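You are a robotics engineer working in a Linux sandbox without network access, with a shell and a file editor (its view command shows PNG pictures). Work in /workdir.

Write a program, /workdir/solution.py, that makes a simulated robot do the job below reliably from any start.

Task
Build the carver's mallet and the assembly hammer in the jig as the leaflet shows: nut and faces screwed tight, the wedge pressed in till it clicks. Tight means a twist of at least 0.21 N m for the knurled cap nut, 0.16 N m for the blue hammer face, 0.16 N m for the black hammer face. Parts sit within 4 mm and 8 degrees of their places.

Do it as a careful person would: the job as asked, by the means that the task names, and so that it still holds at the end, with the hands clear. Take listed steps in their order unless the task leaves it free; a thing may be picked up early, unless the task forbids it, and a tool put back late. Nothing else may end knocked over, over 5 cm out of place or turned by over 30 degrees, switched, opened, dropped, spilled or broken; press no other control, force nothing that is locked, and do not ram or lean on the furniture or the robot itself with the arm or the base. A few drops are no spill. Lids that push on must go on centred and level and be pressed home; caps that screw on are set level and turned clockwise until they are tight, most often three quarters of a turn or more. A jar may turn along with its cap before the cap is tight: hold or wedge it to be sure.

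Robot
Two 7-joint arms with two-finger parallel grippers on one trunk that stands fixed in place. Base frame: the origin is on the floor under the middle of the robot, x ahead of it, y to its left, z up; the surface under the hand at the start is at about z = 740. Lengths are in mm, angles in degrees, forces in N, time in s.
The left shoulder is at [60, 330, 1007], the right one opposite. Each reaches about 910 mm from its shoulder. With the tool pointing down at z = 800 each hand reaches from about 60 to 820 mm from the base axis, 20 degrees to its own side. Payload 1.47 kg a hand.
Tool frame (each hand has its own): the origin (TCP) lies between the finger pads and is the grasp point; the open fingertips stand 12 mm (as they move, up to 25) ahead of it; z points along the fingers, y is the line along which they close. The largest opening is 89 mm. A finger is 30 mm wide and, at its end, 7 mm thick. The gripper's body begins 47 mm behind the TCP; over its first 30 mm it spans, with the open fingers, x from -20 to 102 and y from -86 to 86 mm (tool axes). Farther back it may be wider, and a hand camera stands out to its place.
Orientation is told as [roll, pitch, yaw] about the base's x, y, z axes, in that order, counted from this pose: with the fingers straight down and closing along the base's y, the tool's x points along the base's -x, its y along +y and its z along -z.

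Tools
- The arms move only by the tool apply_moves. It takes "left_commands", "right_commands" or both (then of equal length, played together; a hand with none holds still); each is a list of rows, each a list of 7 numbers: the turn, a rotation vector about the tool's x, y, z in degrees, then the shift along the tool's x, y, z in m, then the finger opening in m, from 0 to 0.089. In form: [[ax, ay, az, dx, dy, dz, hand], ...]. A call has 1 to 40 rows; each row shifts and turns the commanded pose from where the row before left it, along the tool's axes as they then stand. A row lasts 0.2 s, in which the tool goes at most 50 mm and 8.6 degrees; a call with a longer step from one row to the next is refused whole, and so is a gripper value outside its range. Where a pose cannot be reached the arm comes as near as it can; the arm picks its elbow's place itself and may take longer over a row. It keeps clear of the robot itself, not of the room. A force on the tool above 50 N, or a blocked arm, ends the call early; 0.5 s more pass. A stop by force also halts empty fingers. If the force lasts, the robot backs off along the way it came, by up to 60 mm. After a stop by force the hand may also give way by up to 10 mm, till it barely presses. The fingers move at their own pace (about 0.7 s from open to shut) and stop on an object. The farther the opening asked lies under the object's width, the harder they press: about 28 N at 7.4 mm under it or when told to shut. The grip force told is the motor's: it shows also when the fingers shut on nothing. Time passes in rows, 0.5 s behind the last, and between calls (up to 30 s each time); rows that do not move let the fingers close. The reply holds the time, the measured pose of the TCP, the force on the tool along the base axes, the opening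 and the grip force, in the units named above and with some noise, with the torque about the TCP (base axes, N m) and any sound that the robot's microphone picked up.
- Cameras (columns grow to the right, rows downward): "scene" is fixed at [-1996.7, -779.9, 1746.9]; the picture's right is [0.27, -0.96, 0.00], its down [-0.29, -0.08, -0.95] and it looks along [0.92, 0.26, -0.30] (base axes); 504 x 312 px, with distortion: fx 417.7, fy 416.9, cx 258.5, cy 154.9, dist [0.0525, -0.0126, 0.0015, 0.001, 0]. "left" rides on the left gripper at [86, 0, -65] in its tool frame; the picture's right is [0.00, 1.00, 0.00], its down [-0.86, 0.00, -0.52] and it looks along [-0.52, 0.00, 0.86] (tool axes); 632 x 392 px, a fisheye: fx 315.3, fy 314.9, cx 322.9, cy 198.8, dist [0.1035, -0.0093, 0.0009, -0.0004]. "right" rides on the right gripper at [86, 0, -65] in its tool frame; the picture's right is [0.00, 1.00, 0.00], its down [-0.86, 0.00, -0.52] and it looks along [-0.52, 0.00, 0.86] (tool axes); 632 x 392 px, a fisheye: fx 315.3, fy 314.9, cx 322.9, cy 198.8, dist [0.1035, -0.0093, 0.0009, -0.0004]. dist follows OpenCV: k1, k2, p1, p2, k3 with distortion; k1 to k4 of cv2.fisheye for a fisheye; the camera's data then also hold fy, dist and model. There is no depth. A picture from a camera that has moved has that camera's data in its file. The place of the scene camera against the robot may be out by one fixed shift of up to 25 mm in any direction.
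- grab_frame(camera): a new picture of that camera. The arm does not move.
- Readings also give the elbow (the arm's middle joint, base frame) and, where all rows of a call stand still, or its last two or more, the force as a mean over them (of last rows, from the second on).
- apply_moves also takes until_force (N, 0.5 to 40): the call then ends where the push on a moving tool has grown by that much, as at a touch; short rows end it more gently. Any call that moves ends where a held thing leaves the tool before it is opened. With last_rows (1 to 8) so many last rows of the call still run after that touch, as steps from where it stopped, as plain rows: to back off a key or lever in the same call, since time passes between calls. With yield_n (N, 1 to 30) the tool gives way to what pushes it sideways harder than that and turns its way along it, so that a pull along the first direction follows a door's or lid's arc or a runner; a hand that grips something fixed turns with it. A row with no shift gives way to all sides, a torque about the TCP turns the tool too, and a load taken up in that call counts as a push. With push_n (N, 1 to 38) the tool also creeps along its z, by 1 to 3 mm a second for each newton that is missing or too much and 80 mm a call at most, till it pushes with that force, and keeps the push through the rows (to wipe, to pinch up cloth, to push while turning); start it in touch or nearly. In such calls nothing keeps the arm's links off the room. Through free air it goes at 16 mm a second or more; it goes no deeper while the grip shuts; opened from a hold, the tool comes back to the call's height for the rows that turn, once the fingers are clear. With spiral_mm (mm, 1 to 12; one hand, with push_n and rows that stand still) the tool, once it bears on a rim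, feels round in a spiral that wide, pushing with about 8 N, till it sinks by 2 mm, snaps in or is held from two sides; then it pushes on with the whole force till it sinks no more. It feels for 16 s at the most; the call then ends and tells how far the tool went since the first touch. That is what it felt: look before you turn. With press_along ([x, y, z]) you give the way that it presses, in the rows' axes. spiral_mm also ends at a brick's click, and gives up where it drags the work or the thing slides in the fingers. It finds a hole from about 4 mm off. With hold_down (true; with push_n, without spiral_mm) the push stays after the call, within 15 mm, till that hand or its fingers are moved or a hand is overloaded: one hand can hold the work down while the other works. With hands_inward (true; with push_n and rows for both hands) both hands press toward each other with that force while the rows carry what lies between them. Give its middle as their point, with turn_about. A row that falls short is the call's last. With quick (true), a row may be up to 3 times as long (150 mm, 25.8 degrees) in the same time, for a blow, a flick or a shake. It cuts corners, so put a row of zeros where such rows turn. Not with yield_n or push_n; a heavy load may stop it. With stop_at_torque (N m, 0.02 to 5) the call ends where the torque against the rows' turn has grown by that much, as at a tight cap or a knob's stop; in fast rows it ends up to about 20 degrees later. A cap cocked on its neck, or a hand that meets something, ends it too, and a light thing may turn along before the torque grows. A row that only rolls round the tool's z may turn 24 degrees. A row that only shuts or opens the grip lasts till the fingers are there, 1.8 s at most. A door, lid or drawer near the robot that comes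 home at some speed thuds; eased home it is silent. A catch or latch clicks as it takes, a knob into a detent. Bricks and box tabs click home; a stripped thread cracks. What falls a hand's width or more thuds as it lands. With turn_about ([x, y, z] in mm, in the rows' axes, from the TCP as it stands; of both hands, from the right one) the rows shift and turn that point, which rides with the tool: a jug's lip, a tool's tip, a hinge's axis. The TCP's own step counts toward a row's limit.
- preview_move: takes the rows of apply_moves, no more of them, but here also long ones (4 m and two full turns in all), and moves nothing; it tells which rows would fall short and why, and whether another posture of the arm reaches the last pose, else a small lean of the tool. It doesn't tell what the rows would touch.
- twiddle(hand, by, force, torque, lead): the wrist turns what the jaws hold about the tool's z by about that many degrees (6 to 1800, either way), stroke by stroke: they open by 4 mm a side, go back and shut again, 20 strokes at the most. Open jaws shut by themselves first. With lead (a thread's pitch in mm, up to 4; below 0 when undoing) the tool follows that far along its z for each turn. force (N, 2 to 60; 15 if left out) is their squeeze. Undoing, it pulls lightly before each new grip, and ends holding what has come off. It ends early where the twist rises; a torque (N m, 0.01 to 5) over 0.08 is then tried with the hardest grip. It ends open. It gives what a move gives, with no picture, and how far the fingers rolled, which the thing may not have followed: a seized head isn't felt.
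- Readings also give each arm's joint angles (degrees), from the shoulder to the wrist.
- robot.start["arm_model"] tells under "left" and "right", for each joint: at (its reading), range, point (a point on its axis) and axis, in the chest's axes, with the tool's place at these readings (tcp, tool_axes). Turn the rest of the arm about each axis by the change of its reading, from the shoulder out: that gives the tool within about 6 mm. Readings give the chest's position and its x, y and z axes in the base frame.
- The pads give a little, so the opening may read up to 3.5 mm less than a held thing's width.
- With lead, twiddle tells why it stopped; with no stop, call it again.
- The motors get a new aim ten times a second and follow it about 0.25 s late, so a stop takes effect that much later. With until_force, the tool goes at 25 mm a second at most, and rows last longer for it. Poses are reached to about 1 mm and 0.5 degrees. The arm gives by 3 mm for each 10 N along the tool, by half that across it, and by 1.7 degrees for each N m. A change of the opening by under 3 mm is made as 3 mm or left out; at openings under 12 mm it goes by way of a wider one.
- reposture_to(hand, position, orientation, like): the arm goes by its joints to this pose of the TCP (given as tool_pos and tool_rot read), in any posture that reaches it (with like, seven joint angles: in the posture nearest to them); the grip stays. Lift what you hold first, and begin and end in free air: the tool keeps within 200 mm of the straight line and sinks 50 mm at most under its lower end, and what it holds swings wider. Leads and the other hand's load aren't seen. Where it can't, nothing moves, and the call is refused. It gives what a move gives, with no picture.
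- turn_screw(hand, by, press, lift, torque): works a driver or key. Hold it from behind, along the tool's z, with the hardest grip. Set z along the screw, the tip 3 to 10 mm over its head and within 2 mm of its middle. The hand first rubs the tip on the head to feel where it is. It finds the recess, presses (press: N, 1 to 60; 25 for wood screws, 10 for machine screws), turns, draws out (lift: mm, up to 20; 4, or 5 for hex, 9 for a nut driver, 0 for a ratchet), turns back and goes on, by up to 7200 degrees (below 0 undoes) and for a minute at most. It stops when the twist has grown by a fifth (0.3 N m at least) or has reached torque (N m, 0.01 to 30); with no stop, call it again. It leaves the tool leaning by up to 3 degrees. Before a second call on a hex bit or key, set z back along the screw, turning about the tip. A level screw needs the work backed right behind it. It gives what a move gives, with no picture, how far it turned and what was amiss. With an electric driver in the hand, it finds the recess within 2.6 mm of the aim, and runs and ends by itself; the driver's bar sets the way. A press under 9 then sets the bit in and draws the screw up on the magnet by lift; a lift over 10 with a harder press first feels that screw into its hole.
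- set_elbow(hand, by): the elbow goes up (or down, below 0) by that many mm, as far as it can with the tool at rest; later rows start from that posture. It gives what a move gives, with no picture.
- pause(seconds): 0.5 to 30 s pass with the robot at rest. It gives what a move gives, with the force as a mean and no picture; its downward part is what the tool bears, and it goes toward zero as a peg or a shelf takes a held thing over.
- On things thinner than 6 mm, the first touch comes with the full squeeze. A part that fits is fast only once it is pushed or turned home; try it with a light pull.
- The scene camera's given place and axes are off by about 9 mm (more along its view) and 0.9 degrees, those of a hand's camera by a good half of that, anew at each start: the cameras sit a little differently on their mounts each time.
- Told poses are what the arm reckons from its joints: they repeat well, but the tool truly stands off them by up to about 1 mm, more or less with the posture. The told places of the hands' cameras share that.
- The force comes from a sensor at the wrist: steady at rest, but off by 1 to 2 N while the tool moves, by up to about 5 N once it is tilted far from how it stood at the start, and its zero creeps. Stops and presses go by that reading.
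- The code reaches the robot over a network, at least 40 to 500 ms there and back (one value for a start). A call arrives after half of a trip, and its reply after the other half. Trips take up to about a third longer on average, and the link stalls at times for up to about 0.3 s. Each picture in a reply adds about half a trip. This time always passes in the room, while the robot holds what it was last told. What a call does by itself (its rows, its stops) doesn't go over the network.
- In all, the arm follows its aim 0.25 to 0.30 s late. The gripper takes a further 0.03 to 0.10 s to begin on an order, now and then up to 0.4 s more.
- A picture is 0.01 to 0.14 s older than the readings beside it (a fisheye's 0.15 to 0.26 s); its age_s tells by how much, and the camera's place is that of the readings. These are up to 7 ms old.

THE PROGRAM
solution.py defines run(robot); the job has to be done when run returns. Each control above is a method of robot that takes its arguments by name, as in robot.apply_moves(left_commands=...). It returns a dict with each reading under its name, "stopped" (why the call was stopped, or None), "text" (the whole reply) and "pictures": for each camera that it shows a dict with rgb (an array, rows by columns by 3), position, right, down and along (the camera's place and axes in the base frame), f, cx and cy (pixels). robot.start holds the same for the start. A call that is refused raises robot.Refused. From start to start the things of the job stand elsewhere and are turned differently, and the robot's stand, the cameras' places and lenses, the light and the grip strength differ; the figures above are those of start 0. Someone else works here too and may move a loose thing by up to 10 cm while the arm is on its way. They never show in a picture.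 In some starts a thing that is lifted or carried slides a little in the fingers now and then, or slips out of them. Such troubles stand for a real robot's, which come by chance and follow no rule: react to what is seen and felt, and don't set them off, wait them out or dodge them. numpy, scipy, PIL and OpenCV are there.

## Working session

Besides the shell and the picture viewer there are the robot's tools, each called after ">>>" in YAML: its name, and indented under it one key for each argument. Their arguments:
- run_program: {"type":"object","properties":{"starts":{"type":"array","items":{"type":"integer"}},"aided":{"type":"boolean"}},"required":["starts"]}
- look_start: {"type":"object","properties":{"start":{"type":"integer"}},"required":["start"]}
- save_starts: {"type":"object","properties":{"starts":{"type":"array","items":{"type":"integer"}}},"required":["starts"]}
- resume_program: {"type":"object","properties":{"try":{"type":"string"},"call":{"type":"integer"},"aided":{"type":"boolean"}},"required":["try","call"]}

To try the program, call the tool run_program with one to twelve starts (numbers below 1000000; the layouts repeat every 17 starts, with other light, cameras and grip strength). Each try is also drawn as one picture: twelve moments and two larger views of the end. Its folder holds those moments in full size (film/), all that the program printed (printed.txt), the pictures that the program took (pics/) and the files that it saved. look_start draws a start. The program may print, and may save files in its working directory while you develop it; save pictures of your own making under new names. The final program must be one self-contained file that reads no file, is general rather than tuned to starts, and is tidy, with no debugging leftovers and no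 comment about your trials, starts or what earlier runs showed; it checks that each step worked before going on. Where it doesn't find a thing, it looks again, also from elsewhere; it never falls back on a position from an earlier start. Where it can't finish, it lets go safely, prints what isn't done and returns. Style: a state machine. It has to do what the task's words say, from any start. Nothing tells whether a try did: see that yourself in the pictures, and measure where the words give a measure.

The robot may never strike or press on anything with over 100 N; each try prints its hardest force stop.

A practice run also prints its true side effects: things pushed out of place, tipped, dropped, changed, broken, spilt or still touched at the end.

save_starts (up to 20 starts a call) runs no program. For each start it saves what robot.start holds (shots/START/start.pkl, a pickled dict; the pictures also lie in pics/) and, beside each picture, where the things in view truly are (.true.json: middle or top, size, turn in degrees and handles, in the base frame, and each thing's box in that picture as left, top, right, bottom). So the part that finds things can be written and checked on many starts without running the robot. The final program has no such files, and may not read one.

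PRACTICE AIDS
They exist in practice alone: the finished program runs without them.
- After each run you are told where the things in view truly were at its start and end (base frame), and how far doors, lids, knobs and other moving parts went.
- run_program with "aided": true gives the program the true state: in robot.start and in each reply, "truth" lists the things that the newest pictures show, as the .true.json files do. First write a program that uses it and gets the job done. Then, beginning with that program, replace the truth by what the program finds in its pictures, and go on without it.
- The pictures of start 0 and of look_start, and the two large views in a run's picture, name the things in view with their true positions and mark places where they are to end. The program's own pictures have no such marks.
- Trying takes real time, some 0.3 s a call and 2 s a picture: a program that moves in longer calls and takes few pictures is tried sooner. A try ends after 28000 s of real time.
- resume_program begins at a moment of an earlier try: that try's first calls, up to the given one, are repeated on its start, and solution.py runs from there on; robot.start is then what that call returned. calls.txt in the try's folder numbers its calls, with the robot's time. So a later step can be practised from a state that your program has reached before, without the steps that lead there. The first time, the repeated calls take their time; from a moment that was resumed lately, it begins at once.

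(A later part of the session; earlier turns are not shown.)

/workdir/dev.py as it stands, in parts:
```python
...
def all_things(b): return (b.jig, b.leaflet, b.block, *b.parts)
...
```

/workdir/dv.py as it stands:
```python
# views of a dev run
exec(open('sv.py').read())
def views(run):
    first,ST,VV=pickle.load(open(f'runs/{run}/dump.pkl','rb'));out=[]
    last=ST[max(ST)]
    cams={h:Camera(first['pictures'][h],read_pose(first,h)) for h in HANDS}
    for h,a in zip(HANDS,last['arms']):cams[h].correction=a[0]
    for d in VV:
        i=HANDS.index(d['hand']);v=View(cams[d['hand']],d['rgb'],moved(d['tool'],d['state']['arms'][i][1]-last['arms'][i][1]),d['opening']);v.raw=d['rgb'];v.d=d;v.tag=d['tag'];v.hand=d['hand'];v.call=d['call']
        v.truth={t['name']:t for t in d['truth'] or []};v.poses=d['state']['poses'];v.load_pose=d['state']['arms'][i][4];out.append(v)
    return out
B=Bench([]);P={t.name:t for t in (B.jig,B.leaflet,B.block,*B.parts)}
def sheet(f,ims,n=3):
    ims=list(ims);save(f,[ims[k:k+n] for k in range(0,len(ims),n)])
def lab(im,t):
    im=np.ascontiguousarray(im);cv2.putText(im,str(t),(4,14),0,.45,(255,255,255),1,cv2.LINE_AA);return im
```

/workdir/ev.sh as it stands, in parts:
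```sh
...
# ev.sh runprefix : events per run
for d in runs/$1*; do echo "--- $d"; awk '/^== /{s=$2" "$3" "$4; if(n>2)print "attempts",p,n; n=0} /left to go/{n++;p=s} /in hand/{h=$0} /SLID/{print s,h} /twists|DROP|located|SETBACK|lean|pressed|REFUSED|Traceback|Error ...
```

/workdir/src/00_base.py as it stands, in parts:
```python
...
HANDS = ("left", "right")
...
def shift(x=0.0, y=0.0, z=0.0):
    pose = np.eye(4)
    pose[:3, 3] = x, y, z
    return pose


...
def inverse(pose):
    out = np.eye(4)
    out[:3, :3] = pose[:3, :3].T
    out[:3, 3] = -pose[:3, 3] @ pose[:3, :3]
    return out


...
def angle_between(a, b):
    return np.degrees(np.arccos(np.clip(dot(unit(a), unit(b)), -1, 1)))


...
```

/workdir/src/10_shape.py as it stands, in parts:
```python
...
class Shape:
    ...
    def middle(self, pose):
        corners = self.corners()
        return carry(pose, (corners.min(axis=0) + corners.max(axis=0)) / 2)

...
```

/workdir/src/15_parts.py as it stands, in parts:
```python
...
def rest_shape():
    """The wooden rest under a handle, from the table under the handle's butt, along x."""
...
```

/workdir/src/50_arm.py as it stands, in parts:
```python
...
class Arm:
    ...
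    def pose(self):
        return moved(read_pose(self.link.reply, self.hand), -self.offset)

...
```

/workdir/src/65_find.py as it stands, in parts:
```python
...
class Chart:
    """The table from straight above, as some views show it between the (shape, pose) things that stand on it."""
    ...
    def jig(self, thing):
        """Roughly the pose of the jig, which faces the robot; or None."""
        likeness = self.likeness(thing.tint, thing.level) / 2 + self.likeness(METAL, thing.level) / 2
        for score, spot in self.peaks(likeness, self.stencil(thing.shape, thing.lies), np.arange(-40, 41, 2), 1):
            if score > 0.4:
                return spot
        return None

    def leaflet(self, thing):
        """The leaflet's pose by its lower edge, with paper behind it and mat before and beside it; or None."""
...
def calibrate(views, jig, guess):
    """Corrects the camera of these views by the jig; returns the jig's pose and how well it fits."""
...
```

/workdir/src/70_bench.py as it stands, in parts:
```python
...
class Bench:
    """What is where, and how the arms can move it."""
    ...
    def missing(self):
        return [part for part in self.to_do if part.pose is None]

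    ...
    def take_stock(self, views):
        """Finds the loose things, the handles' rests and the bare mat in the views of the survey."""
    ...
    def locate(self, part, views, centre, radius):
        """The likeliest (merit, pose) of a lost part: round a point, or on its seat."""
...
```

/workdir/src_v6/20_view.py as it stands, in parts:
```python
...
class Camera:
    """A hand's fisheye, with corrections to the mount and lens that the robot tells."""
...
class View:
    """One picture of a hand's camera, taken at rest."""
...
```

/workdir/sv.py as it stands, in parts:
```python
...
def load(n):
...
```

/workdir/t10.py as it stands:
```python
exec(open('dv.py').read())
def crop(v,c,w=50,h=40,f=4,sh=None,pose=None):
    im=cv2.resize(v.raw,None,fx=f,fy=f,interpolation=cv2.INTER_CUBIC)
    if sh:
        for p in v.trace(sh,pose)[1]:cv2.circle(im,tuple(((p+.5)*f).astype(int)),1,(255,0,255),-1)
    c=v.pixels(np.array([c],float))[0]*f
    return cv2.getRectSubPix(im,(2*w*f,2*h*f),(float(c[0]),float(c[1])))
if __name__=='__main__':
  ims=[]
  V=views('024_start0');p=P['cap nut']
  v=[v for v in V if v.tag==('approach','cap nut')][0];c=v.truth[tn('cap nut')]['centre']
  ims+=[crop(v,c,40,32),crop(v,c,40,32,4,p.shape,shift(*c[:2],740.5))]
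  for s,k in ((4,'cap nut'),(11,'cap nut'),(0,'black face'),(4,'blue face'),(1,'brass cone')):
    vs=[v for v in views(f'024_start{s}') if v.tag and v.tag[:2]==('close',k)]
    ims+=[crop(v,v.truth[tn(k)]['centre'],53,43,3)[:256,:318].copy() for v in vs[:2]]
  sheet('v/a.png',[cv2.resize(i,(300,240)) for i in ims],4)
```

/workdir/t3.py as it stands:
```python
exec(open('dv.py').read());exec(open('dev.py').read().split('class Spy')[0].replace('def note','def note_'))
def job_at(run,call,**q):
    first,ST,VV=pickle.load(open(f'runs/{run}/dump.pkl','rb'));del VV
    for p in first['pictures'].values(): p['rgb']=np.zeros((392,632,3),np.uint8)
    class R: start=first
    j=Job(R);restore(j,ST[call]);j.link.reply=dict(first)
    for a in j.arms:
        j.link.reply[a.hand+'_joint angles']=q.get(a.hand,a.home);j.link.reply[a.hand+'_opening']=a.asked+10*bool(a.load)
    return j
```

>>> run_program:
  starts: [60,61,62,63,64,65,66,67,68,69,70,71]
  aided: true

```text
start 60: the program ran to its end; ended at 1623 s after 998 calls; force stops 0; side effects: none; picture: runs/025_start60/film.png
truly, at the start (base frame, mm): round mallet handle middle [473.0, 140.0, 770.0], turned -87.0 degrees; brass cone middle [346.0, 17.0, 747.0], turned -146.0 degrees; brown head ring middle [320.0, 266.0, 746.0], turned -117.0 degrees; cream head ring middle [643.0, 172.0, 749.0], turned 128.0 degrees; red head ring middle [468.0, 374.0, 745.0], turned -149.0 degrees; yellow head ring middle [555.0, 216.0, 749.0], turned -90.0 degrees; black head ring middle [569.0, 301.0, 745.0], turned -32.0 degrees; orange head ring middle [453.0, 233.0, 748.0], turned 34.0 degrees; brass disc middle [311.0, 118.0, 744.0], turned -172.0 degrees; oval hammer handle middle [431.0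, -225.0, 767.0], turned -80.0 degrees; oval steel collar middle [669.0, -132.0, 746.0], turned -102.0 degrees; banded hammer head middle [458.0, -370.0, 762.0], turned 23.0 degrees; knurled cap nut middle [348.0, -85.0, 750.0], turned 108.0 degrees; red wedge middle [472.0, -489.0, 747.0], turned -134.0 degrees; blue hammer face middle [721.0, -373.0, 752.0], turned -153.0 degrees; black hammer face middle [664.0, -269.0, 752.0], turned -93.0 degrees
truly, at the end (base frame, mm): round mallet handle middle [570.0, 21.0, 869.0], turned 132.0 degrees; brass cone middle [569.0, 21.0, 877.0], turned -170.0 degrees; brown head ring middle [569.0, 21.0, 890.0], turned 145.0 degrees; cream head ring middle [569.0, 21.0, 905.0], turned 165.0 degrees; red head ring middle [570.0, 21.0, 919.0], turned -141.0 degrees; yellow head ring middle [570.0, 21.0, 933.0], turned -68.0 degrees; black head ring middle [570.0, 20.0, 947.0], turned -40.0 degrees; orange head ring middle [570.0, 20.0, 960.0], turned 56.0 degrees; brass disc middle [569.0, 21.0, 972.0], turned 120.0 degrees; oval hammer handle middle [475.0, -120.0, 870.0], turned 90.0 degrees; oval steel collar middle [475.0, -120.0, 938.0], turned -92.0 degrees; banded hammer head middle [474.0, -298.0, 765.0], turned 150.0 degrees; knurled cap nut middle [570.0, 21.0, 986.0], turned -165.0 degrees; red wedge middle [472.0, -489.0, 747.0], turned -134.0 degrees; blue hammer face middle [721.0, -373.0, 752.0], turned -153.0 degrees; black hammer face middle [664.0, -269.0, 752.0], turned -93.0 degrees
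Setback: the brown ring is not in the fingers.
Setback: the collar is not in the fingers.
Setback: the hammer head is not in the fingers.
Setback: the hammer head does not go in.
Setback: the hammer head does not go in.
Setback: the hammer head does not go in.
Setback: the hammer head does not go in.
Setback: the hammer head does not go in.
Setback: the hammer head does not go in.
Not done: the hammer head is not in its place; the wedge is not in its place; the black face is not in its place; the blue face is not in its place.

start 61: the program ran to its end; ended at 1711 s after 844 calls; force stops 0; side effects: none; picture: runs/025_start61/film.png
truly, at the start (base frame, mm): round mallet handle middle [525.0, 167.0, 770.0], turned -80.0 degrees; brass cone middle [403.0, 439.0, 747.0], turned 102.0 degrees; brown head ring middle [477.0, 478.0, 746.0], turned 128.0 degrees; cream head ring middle [505.0, 355.0, 749.0], turned 106.0 degrees; red head ring middle [393.0, 297.0, 745.0], turned -151.0 degrees; yellow head ring middle [667.0, 279.0, 749.0], turned -159.0 degrees; black head ring middle [668.0, 410.0, 745.0], turned -150.0 degrees; orange head ring middle [505.0, 258.0, 748.0], turned 169.0 degrees; brass disc middle [358.0, 213.0, 744.0], turned 105.0 degrees; oval hammer handle middle [495.0, -192.0, 767.0], turned -94.0 degrees; oval steel collar middle [740.0, -95.0, 746.0], turned -114.0 degrees; banded hammer head middle [506.0, -309.0, 762.0], turned 7.0 degrees; knurled cap nut middle [361.0, -113.0, 750.0], turned -29.0 degrees; red wedge middle [396.0, 68.0, 747.0], turned 65.0 degrees; blue hammer face middle [692.0, -306.0, 752.0], turned 47.0 degrees; black hammer face middle [590.0, -311.0, 752.0], turned -101.0 degrees
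truly, at the end (base frame, mm): round mallet handle middle [620.0, 71.0, 869.0], turned 153.0 degrees; brass cone middle [620.0, 71.0, 877.0], turned 53.0 degrees; brown head ring middle [620.0, 71.0, 890.0], turned 34.0 degrees; cream head ring middle [620.0, 71.0, 905.0], turned 27.0 degrees; red head ring middle [620.0, 71.0, 919.0], turned -147.0 degrees; yellow head ring middle [620.0, 70.0, 933.0], turned 168.0 degrees; black head ring middle [620.0, 71.0, 947.0], turned 176.0 degrees; orange head ring middle [620.0, 71.0, 960.0], turned -179.0 degrees; brass disc middle [620.0, 71.0, 972.0], turned 160.0 degrees; oval hammer handle middle [525.0, -70.0, 870.0], turned -88.0 degrees; banded hammer head middle [525.0, -70.0, 966.0], turned 97.0 degrees; red wedge middle [525.0, -70.0, 986.0], turned -87.0 degrees; blue hammer face middle [525.0, -126.0, 966.0], turned -180.0 degrees; black hammer face middle [525.0, -13.0, 966.0], turned 0.0 degrees; slotted block middle [420.0, -300.0, 752.0], turned -90.0 degrees
Setback: the red ring is not in the fingers.
Setback: the red ring is not in the fingers.
Setback: the cap nut is not in the fingers.
Setback: the wedge is not in the fingers.
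Setback: the blue face is not in the fingers.
Both tools are built.

start 62: the program ran to its end; ended at 993 s after 513 calls; force stops 0; side effects: none; picture: runs/025_start62/film.png
truly, at the start (base frame, mm): round mallet handle middle [472.0, 130.0, 770.0], turned -91.0 degrees; brass cone middle [346.0, 224.0, 747.0], turned -162.0 degrees; brown head ring middle [456.0, 398.0, 746.0], turned 113.0 degrees; cream head ring middle [713.0, -55.0, 749.0], turned 11.0 degrees; red head ring middle [305.0, 148.0, 745.0], turned 87.0 degrees; yellow head ring middle [357.0, 25.0, 749.0], turned -144.0 degrees; black head ring middle [659.0, 169.0, 745.0], turned -90.0 degrees; orange head ring middle [552.0, 247.0, 748.0], turned 121.0 degrees; brass disc middle [301.0, -69.0, 744.0], turned -84.0 degrees; oval hammer handle middle [472.0, -234.0, 767.0], turned -110.0 degrees; oval steel collar middle [390.0, -74.0, 746.0], turned 161.0 degrees; banded hammer head middle [492.0, -397.0, 762.0], turned 9.0 degrees; knurled cap nut middle [299.0, -149.0, 750.0], turned 103.0 degrees; red wedge middle [301.0, -384.0, 747.0], turned 42.0 degrees; blue hammer face middle [716.0, -425.0, 752.0], turned 2.0 degrees; black hammer face middle [643.0, -258.0, 752.0], turned -130.0 degrees
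truly, at the end (base frame, mm): round mallet handle middle [570.0, 21.0, 869.0], turned 134.0 degrees; brass cone middle [570.0, 21.0, 877.0], turned 175.0 degrees; brown head ring middle [570.0, 21.0, 890.0], turned 46.0 degrees; cream head ring middle [570.0, 20.0, 905.0], turned 64.0 degrees; red head ring middle [570.0, 20.0, 919.0], turned 6.0 degrees; yellow head ring middle [570.0, 20.0, 933.0], turned 51.0 degrees; black head ring middle [570.0, 20.0, 947.0], turned -110.0 degrees; orange head ring middle [570.0, 21.0, 960.0], turned 132.0 degrees; brass disc middle [571.0, 21.0, 972.0], turned -103.0 degrees; oval hammer handle middle [475.0, -119.0, 870.0], turned 88.0 degrees; oval steel collar middle [449.0, -75.0, 765.0], turned -20.0 degrees; banded hammer head middle [492.0, -397.0, 762.0], turned 9.0 degrees; knurled cap nut middle [570.0, 21.0, 986.0], turned -167.0 degrees; red wedge middle [301.0, -384.0, 747.0], turned 42.0 degrees; blue hammer face middle [716.0, -425.0, 752.0], turned 2.0 degrees; black hammer face middle [643.0, -258.0, 752.0], turned -130.0 degrees
Setback: the yellow ring is not in the fingers.
Setback: the left arm was stopped on its way: wrong posture.
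Setback: the collar is not in the fingers.
Setback: no hand can bring the collar to its place.
Setback: no hand can bring the collar to its place.
Setback: no hand can bring the collar to its place.
Setback: no hand can bring the collar to its place.
Setback: no hand can bring the collar to its place.
Setback: no hand can bring the collar to its place.
Setback: no hand can bring the collar to its place.
Setback: no hand can bring the collar to its place.
Setback: no hand can bring the collar to its place.
Setback: no hand can bring the collar to its place.
Setback: no hand can bring the collar to its place.
Not done: the collar is not in its place; the hammer head is not in its place; the wedge is not in its place; the black face is not in its place; the blue face is not in its place.

start 63: the program ran to its end; ended at 2140 s after 1102 calls; force stops 0; side effects: none; picture: runs/025_start63/film.png
truly, at the start (base frame, mm): round mallet handle middle [572.0, 75.0, 770.0], turned -79.0 degrees; brass cone middle [750.0, 44.0, 747.0], turned -8.0 degrees; brown head ring middle [613.0, 366.0, 746.0], turned -122.0 degrees; cream head ring middle [790.0, -33.0, 749.0], turned 3.0 degrees; red head ring middle [573.0, 268.0, 745.0], turned -94.0 degrees; yellow head ring middle [597.0, 169.0, 749.0], turned -178.0 degrees; black head ring middle [660.0, 252.0, 745.0], turned -21.0 degrees; orange head ring middle [748.0, 296.0, 748.0], turned 165.0 degrees; brass disc middle [449.0, -81.0, 744.0], turned -36.0 degrees; oval hammer handle middle [604.0, -262.0, 767.0], turned -92.0 degrees; oval steel collar middle [741.0, -461.0, 746.0], turned 7.0 degrees; banded hammer head middle [587.0, -390.0, 762.0], turned 38.0 degrees; knurled cap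 nut middle [428.0, 186.0, 750.0], turned 52.0 degrees; red wedge middle [787.0, -330.0, 747.0], turned 96.0 degrees; blue hammer face middle [498.0, -524.0, 752.0], turned 173.0 degrees; black hammer face middle [675.0, -359.0, 752.0], turned -88.0 degrees
truly, at the end (base frame, mm): round mallet handle middle [670.0, -29.0, 869.0], turned -81.0 degrees; oval hammer handle middle [575.0, -170.0, 870.0], turned -91.0 degrees; oval steel collar middle [576.0, -169.0, 938.0], turned 91.0 degrees; banded hammer head middle [575.0, -169.0, 966.0], turned -175.0 degrees; red wedge middle [576.0, -170.0, 986.0], turned 88.0 degrees; blue hammer face middle [576.0, -225.0, 966.0], turned -180.0 degrees; black hammer face middle [575.0, -113.0, 966.0], turned -180.0 degrees; slotted block middle [470.0, -400.0, 752.0], turned -90.0 degrees
Setback: the hammer handle is not in the fingers.
Setback: the brass cone is not in the fingers.
Setback: the collar is not in the fingers.
Setback: the black face is not in the fingers.
Setback: the left arm was stopped on its way: stopped in row 22 (left hand): the held thing left the tool; the commanded pose is now the measured one.
Setback: the black face is not in the fingers.
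Both tools are built.

start 64: the program ran to its end; ended at 774 s after 454 calls; force stops 0; side effects: none; picture: runs/025_start64/film.png
truly, at the start (base frame, mm): round mallet handle middle [522.0, 230.0, 770.0], turned -91.0 degrees; brass cone middle [391.0, 81.0, 747.0], turned 104.0 degrees; brown head ring middle [708.0, 319.0, 746.0], turned -107.0 degrees; cream head ring middle [761.0, -43.0, 749.0], turned -152.0 degrees; red head ring middle [598.0, 325.0, 745.0], turned 176.0 degrees; yellow head ring middle [465.0, 453.0, 749.0], turned -63.0 degrees; black head ring middle [618.0, 446.0, 745.0], turned -83.0 degrees; orange head ring middle [371.0, 538.0, 748.0], turned -169.0 degrees; brass disc middle [456.0, 314.0, 744.0], turned 37.0 degrees; oval hammer handle middle [499.0, -131.0, 767.0], turned -96.0 degrees; oval steel collar middle [393.0, 156.0, 746.0], turned -44.0 degrees; banded hammer head middle [511.0, -258.0, 762.0], turned 13.0 degrees; knurled cap nut middle [402.0, -30.0, 750.0], turned 127.0 degrees; red wedge middle [589.0, -232.0, 747.0], turned -3.0 degrees; blue hammer face middle [586.0, -323.0, 752.0], turned -6.0 degrees; black hammer face middle [726.0, -198.0, 752.0], turned -75.0 degrees
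truly, at the end (base frame, mm): round mallet handle middle [620.0, 120.0, 869.0], turned 156.0 degrees; brass cone middle [620.0, 120.0, 877.0], turned 88.0 degrees; brown head ring middle [620.0, 120.0, 890.0], turned 163.0 degrees; cream head ring middle [620.0, 120.0, 905.0], turned 177.0 degrees; red head ring middle [620.0, 120.0, 919.0], turned 176.0 degrees; yellow head ring middle [620.0, 120.0, 933.0], turned -141.0 degrees; orange head ring middle [621.0, 121.0, 959.0], turned 102.0 degrees; oval hammer handle middle [525.0, -20.0, 870.0], turned -88.0 degrees; oval steel collar middle [393.0, 156.0, 746.0], turned -44.0 degrees; banded hammer head middle [511.0, -258.0, 762.0], turned 13.0 degrees; knurled cap nut middle [482.0, -98.0, 750.0], turned 107.0 degrees; red wedge middle [589.0, -232.0, 747.0], turned -3.0 degrees; blue hammer face middle [586.0, -323.0, 752.0], turned -6.0 degrees; black hammer face middle [726.0, -198.0, 752.0], turned -75.0 degrees; slotted block middle [420.0, -250.0, 752.0], turned -90.0 degrees
Setback: the orange ring is not in the fingers.
Setback: the brass disc is not in the fingers.
Setback: the cap nut is not in the fingers.
Setback: no hand can bring the cap nut to its place.
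Setback: no hand can bring the cap nut to its place.
Setback: no hand can bring the cap nut to its place.
Setback: no hand can bring the cap nut to its place.
Setback: no hand can bring the cap nut to its place.
Setback: no hand can bring the cap nut to its place.
Setback: no hand can bring the cap nut to its place.
Setback: no hand can bring the cap nut to its place.
Setback: no hand can bring the cap nut to its place.
Setback: no hand can bring the cap nut to its place.
Setback: no hand can bring the cap nut to its place.
Not done: the cap nut is not in its place; the collar is not in its place; the hammer head is not in its place; the wedge is not in its place; the black face is not in its place; the blue face is not in its place.

start 65: the program ran to its end; ended at 1326 s after 780 calls; force stops 0; side effects: none; picture: runs/025_start65/film.png
truly, at the start (base frame, mm): round mallet handle middle [547.0, 138.0, 770.0], turned -91.0 degrees; brass cone middle [617.0, 316.0, 747.0], turned 72.0 degrees; brown head ring middle [694.0, 257.0, 746.0], turned -65.0 degrees; cream head ring middle [388.0, 362.0, 749.0], turned -64.0 degrees; red head ring middle [489.0, 270.0, 745.0], turned -80.0 degrees; yellow head ring middle [715.0, 117.0, 749.0], turned -6.0 degrees; black head ring middle [616.0, 234.0, 745.0], turned -178.0 degrees; orange head ring middle [726.0, -101.0, 748.0], turned -105.0 degrees; brass disc middle [396.0, 21.0, 744.0], turned 175.0 degrees; oval hammer handle middle [484.0, -244.0, 767.0], turned -91.0 degrees; oval steel collar middle [377.0, 257.0, 746.0], turned 99.0 degrees; banded hammer head middle [510.0, -408.0, 762.0], turned 39.0 degrees; knurled cap nut middle [529.0, 203.0, 750.0], turned 92.0 degrees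; red wedge middle [594.0, -379.0, 747.0], turned -109.0 degrees; blue hammer face middle [676.0, -247.0, 752.0], turned 82.0 degrees; black hammer face middle [712.0, -330.0, 752.0], turned -61.0 degrees
truly, at the end (base frame, mm): round mallet handle middle [620.0, 21.0, 869.0], turned 154.0 degrees; brass cone middle [620.0, 21.0, 877.0], turned 43.0 degrees; brown head ring middle [620.0, 21.0, 890.0], turned -98.0 degrees; cream head ring middle [620.0, 21.0, 905.0], turned -172.0 degrees; red head ring middle [620.0, 20.0, 919.0], turned 150.0 degrees; yellow head ring middle [620.0, 20.0, 933.0], turned -25.0 degrees; black head ring middle [620.0, 20.0, 947.0], turned -12.0 degrees; orange head ring middle [620.0, 21.0, 960.0], turned -108.0 degrees; oval hammer handle middle [525.0, -119.0, 870.0], turned -89.0 degrees; oval steel collar middle [526.0, -120.0, 938.0], turned -90.0 degrees; banded hammer head middle [526.0, -119.0, 966.0], turned 175.0 degrees; red wedge middle [526.0, -119.0, 986.0], turned 88.0 degrees; blue hammer face middle [526.0, -175.0, 966.0], turned -180.0 degrees; black hammer face middle [526.0, -63.0, 966.0], turned 0.0 degrees; slotted block middle [420.0, -350.0, 752.0], turned -90.0 degrees
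Setback: the brass cone is not in the fingers.
Setback: the red ring is not in the fingers.
Setback: the black ring is not in the fingers.
Setback: the collar is not in the fingers.
Both tools are built.

start 66: the program ran to its end; ended at 1723 s after 1053 calls; force stops 0; side effects: none; picture: runs/025_start66/film.png
truly, at the start (base frame, mm): round mallet handle middle [535.0, 174.0, 770.0], turned -93.0 degrees; brass cone middle [712.0, 318.0, 747.0], turned 144.0 degrees; brown head ring middle [616.0, 366.0, 746.0], turned 108.0 degrees; cream head ring middle [705.0, 219.0, 749.0], turned 31.0 degrees; red head ring middle [601.0, 279.0, 745.0], turned -17.0 degrees; yellow head ring middle [699.0, 60.0, 749.0], turned 138.0 degrees; black head ring middle [514.0, 277.0, 745.0], turned 116.0 degrees; orange head ring middle [403.0, 293.0, 748.0], turned 132.0 degrees; brass disc middle [363.0, 147.0, 744.0], turned -28.0 degrees; oval hammer handle middle [554.0, -200.0, 767.0], turned -83.0 degrees; oval steel collar middle [389.0, 63.0, 746.0], turned -98.0 degrees; banded hammer head middle [517.0, -340.0, 762.0], turned 8.0 degrees; knurled cap nut middle [422.0, -67.0, 750.0], turned 135.0 degrees; red wedge middle [340.0, -281.0, 747.0], turned 64.0 degrees; blue hammer face middle [736.0, -260.0, 752.0], turned -179.0 degrees; black hammer face middle [595.0, -302.0, 752.0], turned -115.0 degrees
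truly, at the end (base frame, mm): round mallet handle middle [620.0, 71.0, 869.0], turned 153.0 degrees; brass cone middle [619.0, 71.0, 877.0], turned 69.0 degrees; brown head ring middle [619.0, 70.0, 890.0], turned 76.0 degrees; cream head ring middle [620.0, 70.0, 905.0], turned 13.0 degrees; red head ring middle [620.0, 71.0, 919.0], turned -13.0 degrees; yellow head ring middle [620.0, 71.0, 933.0], turned 151.0 degrees; black head ring middle [620.0, 70.0, 947.0], turned 129.0 degrees; orange head ring middle [620.0, 71.0, 960.0], turned 40.0 degrees; brass disc middle [621.0, 71.0, 972.0], turned -90.0 degrees; oval hammer handle middle [525.0, -70.0, 870.0], turned -91.0 degrees; oval steel collar middle [525.0, -69.0, 938.0], turned -91.0 degrees; banded hammer head middle [524.0, -69.0, 966.0], turned 45.0 degrees; knurled cap nut middle [620.0, 71.0, 986.0], turned -143.0 degrees; red wedge middle [525.0, -70.0, 986.0], turned 88.0 degrees; blue hammer face middle [524.0, -126.0, 966.0], turned -180.0 degrees; black hammer face middle [524.0, -13.0, 966.0], turned -180.0 degrees
Setback: the brass cone is not in the fingers.
Setback: the red ring is not in the fingers.
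Setback: the cap nut is not where it was.
Setback: the cap nut is not in the fingers.
Setback: the cap nut has slid in the fingers.
Setback: the cap nut is not in the fingers.
Setback: the blue face is not in the fingers.
Both tools are built.

start 67: the program did not end by itself; ended at 165 s after 111 calls; force stops 0; side effects: none; picture: runs/025_start67/film.png
truly, at the start (base frame, mm): round mallet handle middle [444.0, 178.0, 770.0], turned -80.0 degrees; brass cone middle [528.0, 346.0, 747.0], turned 35.0 degrees; brown head ring middle [502.0, 448.0, 746.0], turned -46.0 degrees; cream head ring middle [595.0, 261.0, 749.0], turned -96.0 degrees; red head ring middle [386.0, 372.0, 745.0], turned 11.0 degrees; yellow head ring middle [308.0, 387.0, 749.0], turned 93.0 degrees; black head ring middle [358.0, 478.0, 745.0], turned 152.0 degrees; orange head ring middle [378.0, 265.0, 748.0], turned -97.0 degrees; brass disc middle [335.0, 3.0, 744.0], turned -98.0 degrees; oval hammer handle middle [455.0, -194.0, 767.0], turned -88.0 degrees; oval steel collar middle [362.0, -83.0, 746.0], turned -38.0 degrees; banded hammer head middle [484.0, -307.0, 762.0], turned 31.0 degrees; knurled cap nut middle [640.0, 184.0, 750.0], turned -178.0 degrees; red wedge middle [651.0, -400.0, 747.0], turned 121.0 degrees; blue hammer face middle [485.0, -426.0, 752.0], turned 89.0 degrees; black hammer face middle [583.0, -317.0, 752.0], turned -115.0 degrees
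truly, at the end (base frame, mm): round mallet handle middle [444.0, 178.0, 770.0], turned -80.0 degrees; brass cone middle [528.0, 346.0, 747.0], turned 35.0 degrees; brown head ring middle [502.0, 448.0, 746.0], turned -46.0 degrees; cream head ring middle [595.0, 261.0, 749.0], turned -96.0 degrees; red head ring middle [386.0, 372.0, 745.0], turned 11.0 degrees; yellow head ring middle [308.0, 387.0, 749.0], turned 93.0 degrees; black head ring middle [358.0, 478.0, 745.0], turned 152.0 degrees; orange head ring middle [378.0, 265.0, 748.0], turned -97.0 degrees; brass disc middle [335.0, 3.0, 744.0], turned -98.0 degrees; oval hammer handle middle [455.0, -194.0, 767.0], turned -88.0 degrees; oval steel collar middle [362.0, -83.0, 746.0], turned -38.0 degrees; banded hammer head middle [484.0, -307.0, 762.0], turned 31.0 degrees; knurled cap nut middle [640.0, 184.0, 750.0], turned -178.0 degrees; blue hammer face middle [485.0, -426.0, 752.0], turned 89.0 degrees; black hammer face middle [583.0, -317.0, 752.0], turned -115.0 degrees; hammer rest middle [446.0, -194.0, 753.0], turned -88.0 degrees

start 68: the program ran to its end; ended at 1712 s after 936 calls; force stops 0; side effects: none; picture: runs/025_start68/film.png
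truly, at the start (base frame, mm): round mallet handle middle [575.0, 132.0, 770.0], turned -84.0 degrees; brass cone middle [655.0, 282.0, 747.0], turned -17.0 degrees; brown head ring middle [472.0, 303.0, 746.0], turned 63.0 degrees; cream head ring middle [747.0, 55.0, 749.0], turned -97.0 degrees; red head ring middle [555.0, 351.0, 745.0], turned -122.0 degrees; yellow head ring middle [818.0, -15.0, 749.0], turned -93.0 degrees; black head ring middle [560.0, 265.0, 745.0], turned -100.0 degrees; orange head ring middle [455.0, -34.0, 748.0], turned -78.0 degrees; brass disc middle [422.0, 165.0, 744.0], turned -103.0 degrees; oval hammer handle middle [607.0, -241.0, 767.0], turned -93.0 degrees; oval steel collar middle [459.0, -139.0, 746.0], turned -64.0 degrees; banded hammer head middle [590.0, -366.0, 762.0], turned 3.0 degrees; knurled cap nut middle [439.0, -232.0, 750.0], turned -155.0 degrees; red wedge middle [679.0, -449.0, 747.0], turned -144.0 degrees; blue hammer face middle [805.0, -273.0, 752.0], turned -109.0 degrees; black hammer face middle [673.0, -357.0, 752.0], turned -87.0 degrees
truly, at the end (base frame, mm): round mallet handle middle [670.0, 21.0, 869.0], turned 153.0 degrees; orange head ring middle [670.0, 21.0, 960.0], turned -51.0 degrees; oval hammer handle middle [575.0, -119.0, 870.0], turned -89.0 degrees; oval steel collar middle [575.0, -119.0, 938.0], turned 89.0 degrees; banded hammer head middle [575.0, -120.0, 966.0], turned 160.0 degrees; red wedge middle [575.0, -119.0, 986.0], turned 91.0 degrees; blue hammer face middle [575.0, -180.0, 966.0], turned 0.0 degrees; black hammer face middle [575.0, -63.0, 966.0], turned -180.0 degrees; slotted block middle [470.0, -350.0, 752.0], turned -90.0 degrees
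Setback: the mallet handle is not in the fingers.
Setback: the left arm was stopped on its way: wrong posture.
Setback: the black ring is not in the fingers.
Setback: the cap nut is not in the fingers.
Setback: the collar is not in the fingers.
Setback: the blue face is not in the fingers.
Setback: the thread of the blue face has not caught.
Not done: the blue face is not tight.

start 69: the program ran to its end; ended at 354 s after 166 calls; force stops 0; side effects: none; picture: runs/025_start69/film.png
truly, at the start (base frame, mm): round mallet handle middle [488.0, 25.0, 770.0], turned -94.0 degrees; brass cone middle [356.0, 304.0, 747.0], turned -122.0 degrees; brown head ring middle [353.0, 229.0, 746.0], turned 8.0 degrees; cream head ring middle [671.0, 96.0, 749.0], turned 150.0 degrees; red head ring middle [317.0, -2.0, 745.0], turned -108.0 degrees; yellow head ring middle [715.0, -85.0, 749.0], turned -133.0 degrees; black head ring middle [475.0, 227.0, 745.0], turned -149.0 degrees; orange head ring middle [423.0, 124.0, 748.0], turned -62.0 degrees; brass disc middle [533.0, 105.0, 744.0], turned -72.0 degrees; oval hammer handle middle [526.0, -362.0, 767.0], turned -90.0 degrees; oval steel collar middle [354.0, -302.0, 746.0], turned 69.0 degrees; banded hammer head middle [466.0, -465.0, 762.0], turned 26.0 degrees; knurled cap nut middle [345.0, 149.0, 750.0], turned 120.0 degrees; red wedge middle [373.0, -129.0, 747.0], turned -11.0 degrees; blue hammer face middle [557.0, -598.0, 752.0], turned -174.0 degrees; black hammer face middle [623.0, -443.0, 752.0], turned -62.0 degrees
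truly, at the end (base frame, mm): round mallet handle middle [570.0, -80.0, 869.0], turned 141.0 degrees; brass cone middle [356.0, 304.0, 747.0], turned -122.0 degrees; brown head ring middle [353.0, 229.0, 746.0], turned 8.0 degrees; cream head ring middle [671.0, 96.0, 749.0], turned 150.0 degrees; red head ring middle [317.0, -2.0, 745.0], turned -108.0 degrees; yellow head ring middle [715.0, -85.0, 749.0], turned -133.0 degrees; black head ring middle [475.0, 227.0, 745.0], turned -149.0 degrees; orange head ring middle [423.0, 124.0, 748.0], turned -62.0 degrees; brass disc middle [533.0, 105.0, 744.0], turned -72.0 degrees; oval hammer handle middle [349.0, -275.0, 756.0], turned 87.0 degrees; oval steel collar middle [353.0, -303.0, 746.0], turned 69.0 degrees; banded hammer head middle [466.0, -465.0, 762.0], turned 26.0 degrees; knurled cap nut middle [345.0, 149.0, 750.0], turned 120.0 degrees; red wedge middle [373.0, -129.0, 747.0], turned -11.0 degrees; blue hammer face middle [557.0, -598.0, 752.0], turned -174.0 degrees; black hammer face middle [623.0, -443.0, 752.0], turned -62.0 degrees
Setback: the hammer handle is not in the fingers.
Setback: no hand can bring the hammer handle to its place.
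Setback: no hand can bring the hammer handle to its place.
Setback: no hand can bring the hammer handle to its place.
Setback: no hand can bring the hammer handle to its place.
Setback: no hand can bring the hammer handle to its place.
Setback: no hand can bring the hammer handle to its place.
Setback: no hand can bring the hammer handle to its place.
Setback: no hand can bring the hammer handle to its place.
Setback: no hand can bring the hammer handle to its place.
Setback: no hand can bring the hammer handle to its place.
Setback: no hand can bring the hammer handle to its place.
Not done: the hammer handle is not in its place; the brass cone is not in its place; the brown ring is not in its place; the cream ring is not in its place; the red ring is not in its place; the yellow ring is not in its place; the black ring is not in its place; the orange ring is not in its place; the brass disc is not in its place; the cap nut is not in its place; the collar is not in its place; the hammer head is not in its place; the wedge is not in its place; the black face is not in its place; the blue face is not in its place.

start 70: the program ran to its end; ended at 1825 s after 1094 calls; force stops 0; side effects: none; picture: runs/025_start70/film.png
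truly, at the start (base frame, mm): round mallet handle middle [589.0, 70.0, 770.0], turned -91.0 degrees; brass cone middle [426.0, 125.0, 747.0], turned -73.0 degrees; brown head ring middle [648.0, 256.0, 746.0], turned 54.0 degrees; cream head ring middle [643.0, 147.0, 749.0], turned 114.0 degrees; red head ring middle [435.0, 244.0, 745.0], turned 136.0 degrees; yellow head ring middle [823.0, -40.0, 749.0], turned -145.0 degrees; black head ring middle [473.0, 340.0, 745.0], turned -93.0 degrees; orange head ring middle [543.0, 249.0, 748.0], turned -167.0 degrees; brass disc middle [429.0, -30.0, 744.0], turned 125.0 degrees; oval hammer handle middle [516.0, -275.0, 767.0], turned -86.0 degrees; oval steel collar middle [424.0, -179.0, 746.0], turned 129.0 degrees; banded hammer head middle [563.0, -422.0, 762.0], turned 42.0 degrees; knurled cap nut middle [794.0, -118.0, 750.0], turned -165.0 degrees; red wedge middle [672.0, -518.0, 747.0], turned -109.0 degrees; blue hammer face middle [869.0, -235.0, 752.0], turned -49.0 degrees; black hammer face middle [676.0, -291.0, 752.0], turned -94.0 degrees
truly, at the end (base frame, mm): round mallet handle middle [670.0, -29.0, 869.0], turned -76.0 degrees; oval hammer handle middle [575.0, -169.0, 870.0], turned -92.0 degrees; oval steel collar middle [575.0, -169.0, 938.0], turned 91.0 degrees; banded hammer head middle [575.0, -169.0, 966.0], turned 176.0 degrees; knurled cap nut middle [670.0, -29.0, 986.0], turned -151.0 degrees; red wedge middle [575.0, -169.0, 986.0], turned 92.0 degrees; blue hammer face middle [575.0, -226.0, 966.0], turned 1.0 degrees; black hammer face middle [574.0, -113.0, 966.0], turned -179.0 degrees; slotted block middle [470.0, -400.0, 752.0], turned -90.0 degrees
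Setback: the yellow ring is not in the fingers.
Setback: the hammer handle is not in the fingers.
Setback: the right arm was stopped on its way: wrong posture.
Setback: the brass cone is not in the fingers.
Setback: the red ring is not in the fingers.
Setback: the collar is not in the fingers.
Setback: the collar is not where it was.
Setback: the collar is not where it was.
Both tools are built.

start 71: the program ran to its end; ended at 1291 s after 745 calls; force stops 0; side effects: none; picture: runs/025_start71/film.png
truly, at the start (base frame, mm): round mallet handle middle [528.0, 186.0, 770.0], turned -85.0 degrees; brass cone middle [463.0, 471.0, 747.0], turned -102.0 degrees; brown head ring middle [636.0, 318.0, 746.0], turned -3.0 degrees; cream head ring middle [740.0, 354.0, 749.0], turned 68.0 degrees; red head ring middle [686.0, 490.0, 745.0], turned -147.0 degrees; yellow head ring middle [551.0, 376.0, 749.0], turned -16.0 degrees; black head ring middle [711.0, 186.0, 745.0], turned -80.0 degrees; orange head ring middle [477.0, 289.0, 748.0], turned -73.0 degrees; brass disc middle [402.0, 86.0, 744.0], turned -17.0 degrees; oval hammer handle middle [625.0, -182.0, 767.0], turned -103.0 degrees; oval steel collar middle [471.0, 72.0, 746.0], turned -121.0 degrees; banded hammer head middle [565.0, -338.0, 762.0], turned 21.0 degrees; knurled cap nut middle [438.0, -72.0, 750.0], turned -59.0 degrees; red wedge middle [462.0, -206.0, 747.0], turned -14.0 degrees; blue hammer face middle [815.0, -129.0, 752.0], turned 21.0 degrees; black hammer face middle [793.0, -212.0, 752.0], turned -121.0 degrees
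truly, at the end (base frame, mm): round mallet handle middle [670.0, 70.0, 869.0], turned 155.0 degrees; brass cone middle [670.0, 70.0, 877.0], turned -87.0 degrees; brown head ring middle [670.0, 70.0, 890.0], turned -35.0 degrees; cream head ring middle [670.0, 70.0, 905.0], turned 37.0 degrees; red head ring middle [670.0, 70.0, 919.0], turned 148.0 degrees; yellow head ring middle [670.0, 70.0, 933.0], turned -17.0 degrees; black head ring middle [670.0, 70.0, 946.0], turned -96.0 degrees; orange head ring middle [670.0, 70.0, 959.0], turned -44.0 degrees; brass disc middle [671.0, 70.0, 971.0], turned -64.0 degrees; oval hammer handle middle [575.0, -69.0, 870.0], turned -88.0 degrees; oval steel collar middle [471.0, 72.0, 746.0], turned -121.0 degrees; banded hammer head middle [565.0, -338.0, 762.0], turned 21.0 degrees; knurled cap nut middle [682.0, 84.0, 987.0], turned 38.0 degrees; red wedge middle [462.0, -206.0, 747.0], turned -14.0 degrees; blue hammer face middle [459.0, -1.0, 752.0], turned -99.0 degrees; black hammer face middle [793.0, -212.0, 752.0], turned -121.0 degrees
Setback: the red ring is not in the fingers.
Setback: the cap nut is not in the fingers.
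Setback: the cap nut does not go in.
Setback: the cap nut does not go in.
Setback: the cap nut has slid in the fingers.
Setback: the cap nut is not where it was.
Setback: the cap nut does not go in.
Setback: no hand can bring the cap nut to its place.
Setback: no hand can bring the cap nut to its place.
Not done: the cap nut is not in its place; the collar is not in its place; the hammer head is not in its place; the wedge is not in its place; the black face is not in its place; the blue face is not in its place.
```

```bash
cd /workdir
ls runs/025_start67; tail -8 runs/025_start67/log.txt | cut -c1-200; cat runs/025_start67/printed.txt | tail -5; tail -3 runs/025_start67/calls.txt | cut -c1-200; grep "cpu" runs/025_start6[0-6]/log.txt | awk -F: '{a[$1]=$2} END{for(k in a)print k,a[k]}' | sort | cut -c1-110
```

```text
calls.txt
film
film.png
log.txt
pics
printed.txt
solution.py
106 157.6 apply r 2  [520.8, -5.9, 889.9] F [0.0, -0.4, 0.1] M [0.01, 0.0, 0.01] o 88.8 0.1 
107 158.9 repos r   [522.9, -7.7, 890.2] F [-0.1, 0.3, 0.3] M [-0.06, 0.0, 0.0] o 88.8 0.0 q [ 33  22   2 101  -1  57   7]
108 162.5 apply r 14  [544.9, -42.6, 889.6] F [0.1, 0.3, 0.0] M [-0.06, 0.02, 0.01] o 88.8 0.0 q [ 41  23 -12 101   6  57  92]
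109 163.8 repos r   [544.7, -42.2, 889.6] F [0.0, 0.1, -0.1] M [-0.03, 0.01, 0.0] o 88.8 0.1 q [ 31  22   0 101   0  57  96]
   # travel 30 off [ 1.  0. -1. -0.  1.  0. -0.]
110 165.0 pause r   [544.7, -42.1, 889.4] F [0.0, 0.1, 0.0] M [-0.02, 0.01, -0.01] o 88.8 0.1 
111 pic right view 13
   # calibrated right [520.39  -0.14 740.55] [-0.03  0.13 -0.  ] 0.885 [-2.36  3.49  2.94  0.07 -0.18 -0.4   0.56 -1.19 -0.17]
109 163.8 s reposture_to
110 165.0 s pause
111 165.2 s grab_frame
runs/025_start60/log.txt == report hammer head left tilt 0 after call 998 cpu 121
runs/025_start61/log.txt == report blue face right tilt 0 after call 844 cpu 89
runs/025_start62/log.txt == report collar right tilt 45 after call 513 cpu 132
runs/025_start63/log.txt == report blue face right tilt 0 after call 1102 cpu 163
runs/025_start64/log.txt == report cap nut left tilt 0 after call 454 cpu 209
runs/025_start65/log.txt == report blue face right tilt 0 after call 780 cpu 91
runs/025_start66/log.txt == report blue face right tilt 0 after call 1053 cpu 155
```

```bash
cd /workdir && ls runs/025_start67/pics | tr '\n' ' ' | cut -c1-600; cat runs/025_start67/pics/001*.json | tr -d ' \n' | cut -c1-600; cat > t20.py <<'EOF'
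exec(open('t3.py').read());import json,resource,faulthandler;faulthandler.enable()
from PIL import Image
V={h:[] for h in HANDS};cams={}
M=shift(86,0,-65);M[:3,:3]=Rotation.from_matrix(np.array([[0,1,0],[-.857,0,-.515],[-.515,0,.857]]).T).as_matrix()
for f in sorted(glob.glob('runs/025_start67/pics/*t.png')):
    d=json.load(open(f[:-4]+'.json'));h=f[:-4].split('_')[-1]
    T=shift(*d['position']);T[:3,:3]=Rotation.from_matrix(np.array([d['right'],d['down'],d['along']]).T).as_matrix();tool=T@inverse(M)
    V[h].append(View(cams.setdefault(h,Camera(d,tool)),np.array(Image.open(f).convert('RGB')),tool,88.8))
b=Bench([])
for h in HANDS:
    ch=Chart(V[h],740);b.leaflet.pose=ch.leaflet(b.leaflet) if b.leaflet.pose is None else b.leaflet.pose;b.jig.pose,s=calibrate(V[h],b.jig.shape,ch.jig(b.jig));print(len(V[h]),s,resource.getrusage(0).ru_maxrss//1000)
t=time.time();b.take_stock(V['left']+V['right']);print(time.time()-t,[p.name for p in b.missing],resource.getrusage(0).ru_maxrss//1000)
EOF
OMP_NUM_THREADS=1 timeout 300 python3 t20.py 2>&1 | tail
```

```text
000_left.json 000_left.png 000_right.json 000_right.png 000_scene.json 000_scene.png 015_left.json 015_left.png 019_left.json 019_left.png 027_left.json 027_left.png 032_left.json 032_left.png 047_left.json 047_left.png 061_left.json 061_left.png 071_left.json 071_left.png 083_right.json 083_right.png 087_right.json 087_right.png 095_right.json 095_right.png 100_right.json 100_right.png 113_right.json 113_right.png 127_right.json 127_right.png 135_right.json 135_right.png 
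8 0.9062681108371474 336
8 0.8871685465825632 353
5.816187858581543 [] 491cat: 'runs/025_start67/pics/001*.json': No such file or directory
```

```bash
cd /workdir && for s in 62 68 70; do grep -B4 "SETBACK.*wrong posture" runs/025_start$s/log.txt | sed -E 's/ F \[.*\] o / o /' | cut -c1-150; done; awk '/^== /{s=$2} /located|DROP|SETBACK|in hand|seen/{if(f)print s,$0} /DROP hammer head/{f=1;print} /left to go/{if(f&&n++%12==0)print}' runs/025_start60/log.txt | tr -s ' ' | cut -c1-130 | head -24
```

```text
309 539.5 repos l   [522.4, 53.9, 1004.6] o 66.0 0.0 q [ 68  -8 -47 138 -68  -6  57]
310 541.4 apply l 6  [519.9, 82.2, 967.1] o 66.0 0.2 q [ 55  -1 -42 143 -61 -21  50]
311 543.2 repos l   [519.0, 87.1, 960.8] o 66.0 0.1 q [ 54   0 -43 145 -58 -24  48]
   # travel 16 off [ 71. -28. -43.  12.  25.  14.  19.]
   # SETBACK the left arm was stopped on its way: wrong posture
147 256.6 repos l   [490.2, 128.1, 911.7] o 88.3 0.1 q [-13  -1  36 130  11  42 -31]
148 258.1 repos l   [489.8, 128.4, 911.6] o 88.3 0.1 q [-13  -1  36 130   9  42 -23]
149 259.7 repos l   [489.4, 129.2, 911.4] o 88.3 0.1 q [-12  -1  36 131   6  42 -14]
   # travel 17 off [-85.  -0.  78.   0.  32.  -0. -88.]
   # SETBACK the left arm was stopped on its way: wrong posture
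258 416.5 repos r   [611.9, -213.4, 1016.5] o 87.6 0.1 q [ 12   0   8 122 -55  39  17]
259 417.8 repos r   [609.2, -213.4, 1016.6] o 87.6 0.1 q [ 12   0   8 121 -53  40  20]
260 419.1 repos r   [608.1, -213.0, 1015.9] o 87.6 0.0 q [ 13   0   8 121 -50  42  24]
   # travel 33 off [-46.  -2.  44.   8. -32. -14. -40.]
   # SETBACK the right arm was stopped on its way: wrong posture
 # DROP hammer head carry [ 495.12 -193.81 1042.59]
bring # SETBACK the hammer head is not in the fingers
search # located hammer head 1.061 [ 473.43 -298.26 765.67] tilt 20.028 2
search # located hammer head 0.902 [ 473.94 -298.22 765.71] tilt 9.571 3
approach # seen [-0.51 0.15 0. ] 0.635
bring # in hand [-0.04 0.72 0.05] [-0.34 0.13 -0.12] 0.509
 # left to go [ 0.73 -1.31 47.76]
insert # SETBACK the hammer head does not go in
bring # in hand [ 0.56 0.36 -1.22] [ 0. -0.7 0.31] 0.546
approach # seen [ 1.54 -0.61 0. ] 0.615
bring # in hand [ 0.48 -0.32 -0.75] [-0.13 -0.23 0.52] 0.581
 # left to go [ 1.58 1.01 47.35]
insert # SETBACK the hammer head does not go in
bring # in hand [ 0.44 -0.29 -0.74] [ 0.03 -0.24 0.44] 0.588
approach # seen [-1.21 -0.82 0. ] 0.597
bring # in hand [ 0.52 0.7 -0.79] [-0.02 0.11 -0.1 ] 0.514
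 # left to go [ 0.83 -0.97 47. ]
insert # SETBACK the hammer head does not go in
bring # in hand [ 0.53 0.75 -0.61] [-0.01 0.36 -0.23] 0.547
approach # seen [ 1.7 -0.67 0. ] 0.576
bring # in hand [ 0.36 -0.01 -1.37] [ 0.3 -1.49 -0.12] 0.597
 # left to go [ 1.43 0.78 47.68]
insert # SETBACK the hammer head does not go in
bring # in hand [ 0.44 0. -1.53] [ 0.39 -1.56 -0.05] 0.645
```

```bash
cd /workdir && cat > t21.py <<'EOF'
# t21.py run:part[:k] ... : close views of the k-th search of that part with the current locate result
exec(open('t10.py').read().split("if __name__")[0]);exec(open('t3.py').read());import sys
DBG=[]
def note(*a):
    if a[0]=='judged':DBG.append(a[1:])
def searches(run,V=None):
    V=V or views(run);G=[];old=[v for v in V if v.tag[0]=='survey']
    for i,v in enumerate(V):
        if v.tag[0]=='search':
            if V[i-1].tag[0]!='search':G.append([])
            G[-1].append(v)
    for g in G:
        st=g[0].d['state'];b=Bench([]);by={x.name:x for x in all_things(b)}
        for n,p in st['poses'].items():by[n].pose=p
        b.done=[by[n] for n in st['done']];b.table=st['table'];b.bare=st['bare'].astype(float);b.first_views=old;b.mat=st['mat'];b.rests=[(rest_shape(),p) for p in st['rests']]
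        p=b.missing[0];t=[v.truth[tn(p.name)] for v in g if tn(p.name) in v.truth]
        yield p,t and t[-1],g,b
if __name__=='__main__':
  ims=[]
  for a in sys.argv[1:]:
    run,name,*k=a.split(':');p,t,g,b=[s for s in searches(run) if s[0].name==name][int(k[0]) if k else 0]
    c=np.array(t['centre'],float);DBG.clear();m,pose=b.locate(p,g[-3:],c,45);print(a,m,p.middle(pose),angle_between(pose[:3,2],Z),{k:t[k] for k in t if k in('centre','tilt','yaw','foot_top_z')})
    f=2 if 'head' in name else 1 if 'handle' in name else 3
    ims+=[crop(v,c,192//f,144//f,f,p.shape if i!=1 else None,pose) for i,v in enumerate(g[-3:])]
  sheet('v/a.png',ims,3)
EOF
OMP_NUM_THREADS=1 python3 t21.py "025_start60:hammer head" "025_start62:collar" "025_start64:cap nut" "025_start69:hammer handle"
```

```text
025_start60:hammer head 0.9043535788149478 [ 473.94 -298.22  765.72] 9.648129766128928 {'centre': [473.0, -298.0, 765.0], 'yaw': 150.0, 'tilt': 90, 'foot_top_z': [732.0, 797.0]}
025_start62:collar 0.4797509658149506 [448.2  -78.89 755.36] 93.16879688848692 {'centre': [449.0, -75.0, 765.0], 'yaw': -20.0, 'tilt': 82, 'foot_top_z': [750.0, 780.0]}
025_start64:cap nut 0.7632802041526021 [482.48 -98.22 751.28] 0.0 {'centre': [482.0, -98.0, 750.0], 'yaw': 107.0, 'tilt': 0, 'foot_top_z': [740.0, 760.0]}
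025_start69:hammer handle 0.9013594909780955 [ 349.1  -275.16  756.63] 89.83241714606513 {'centre': [349.0, -275.0, 756.0], 'yaw': 87.0, 'tilt': 90, 'foot_top_z': [739.0, 773.0]}
```

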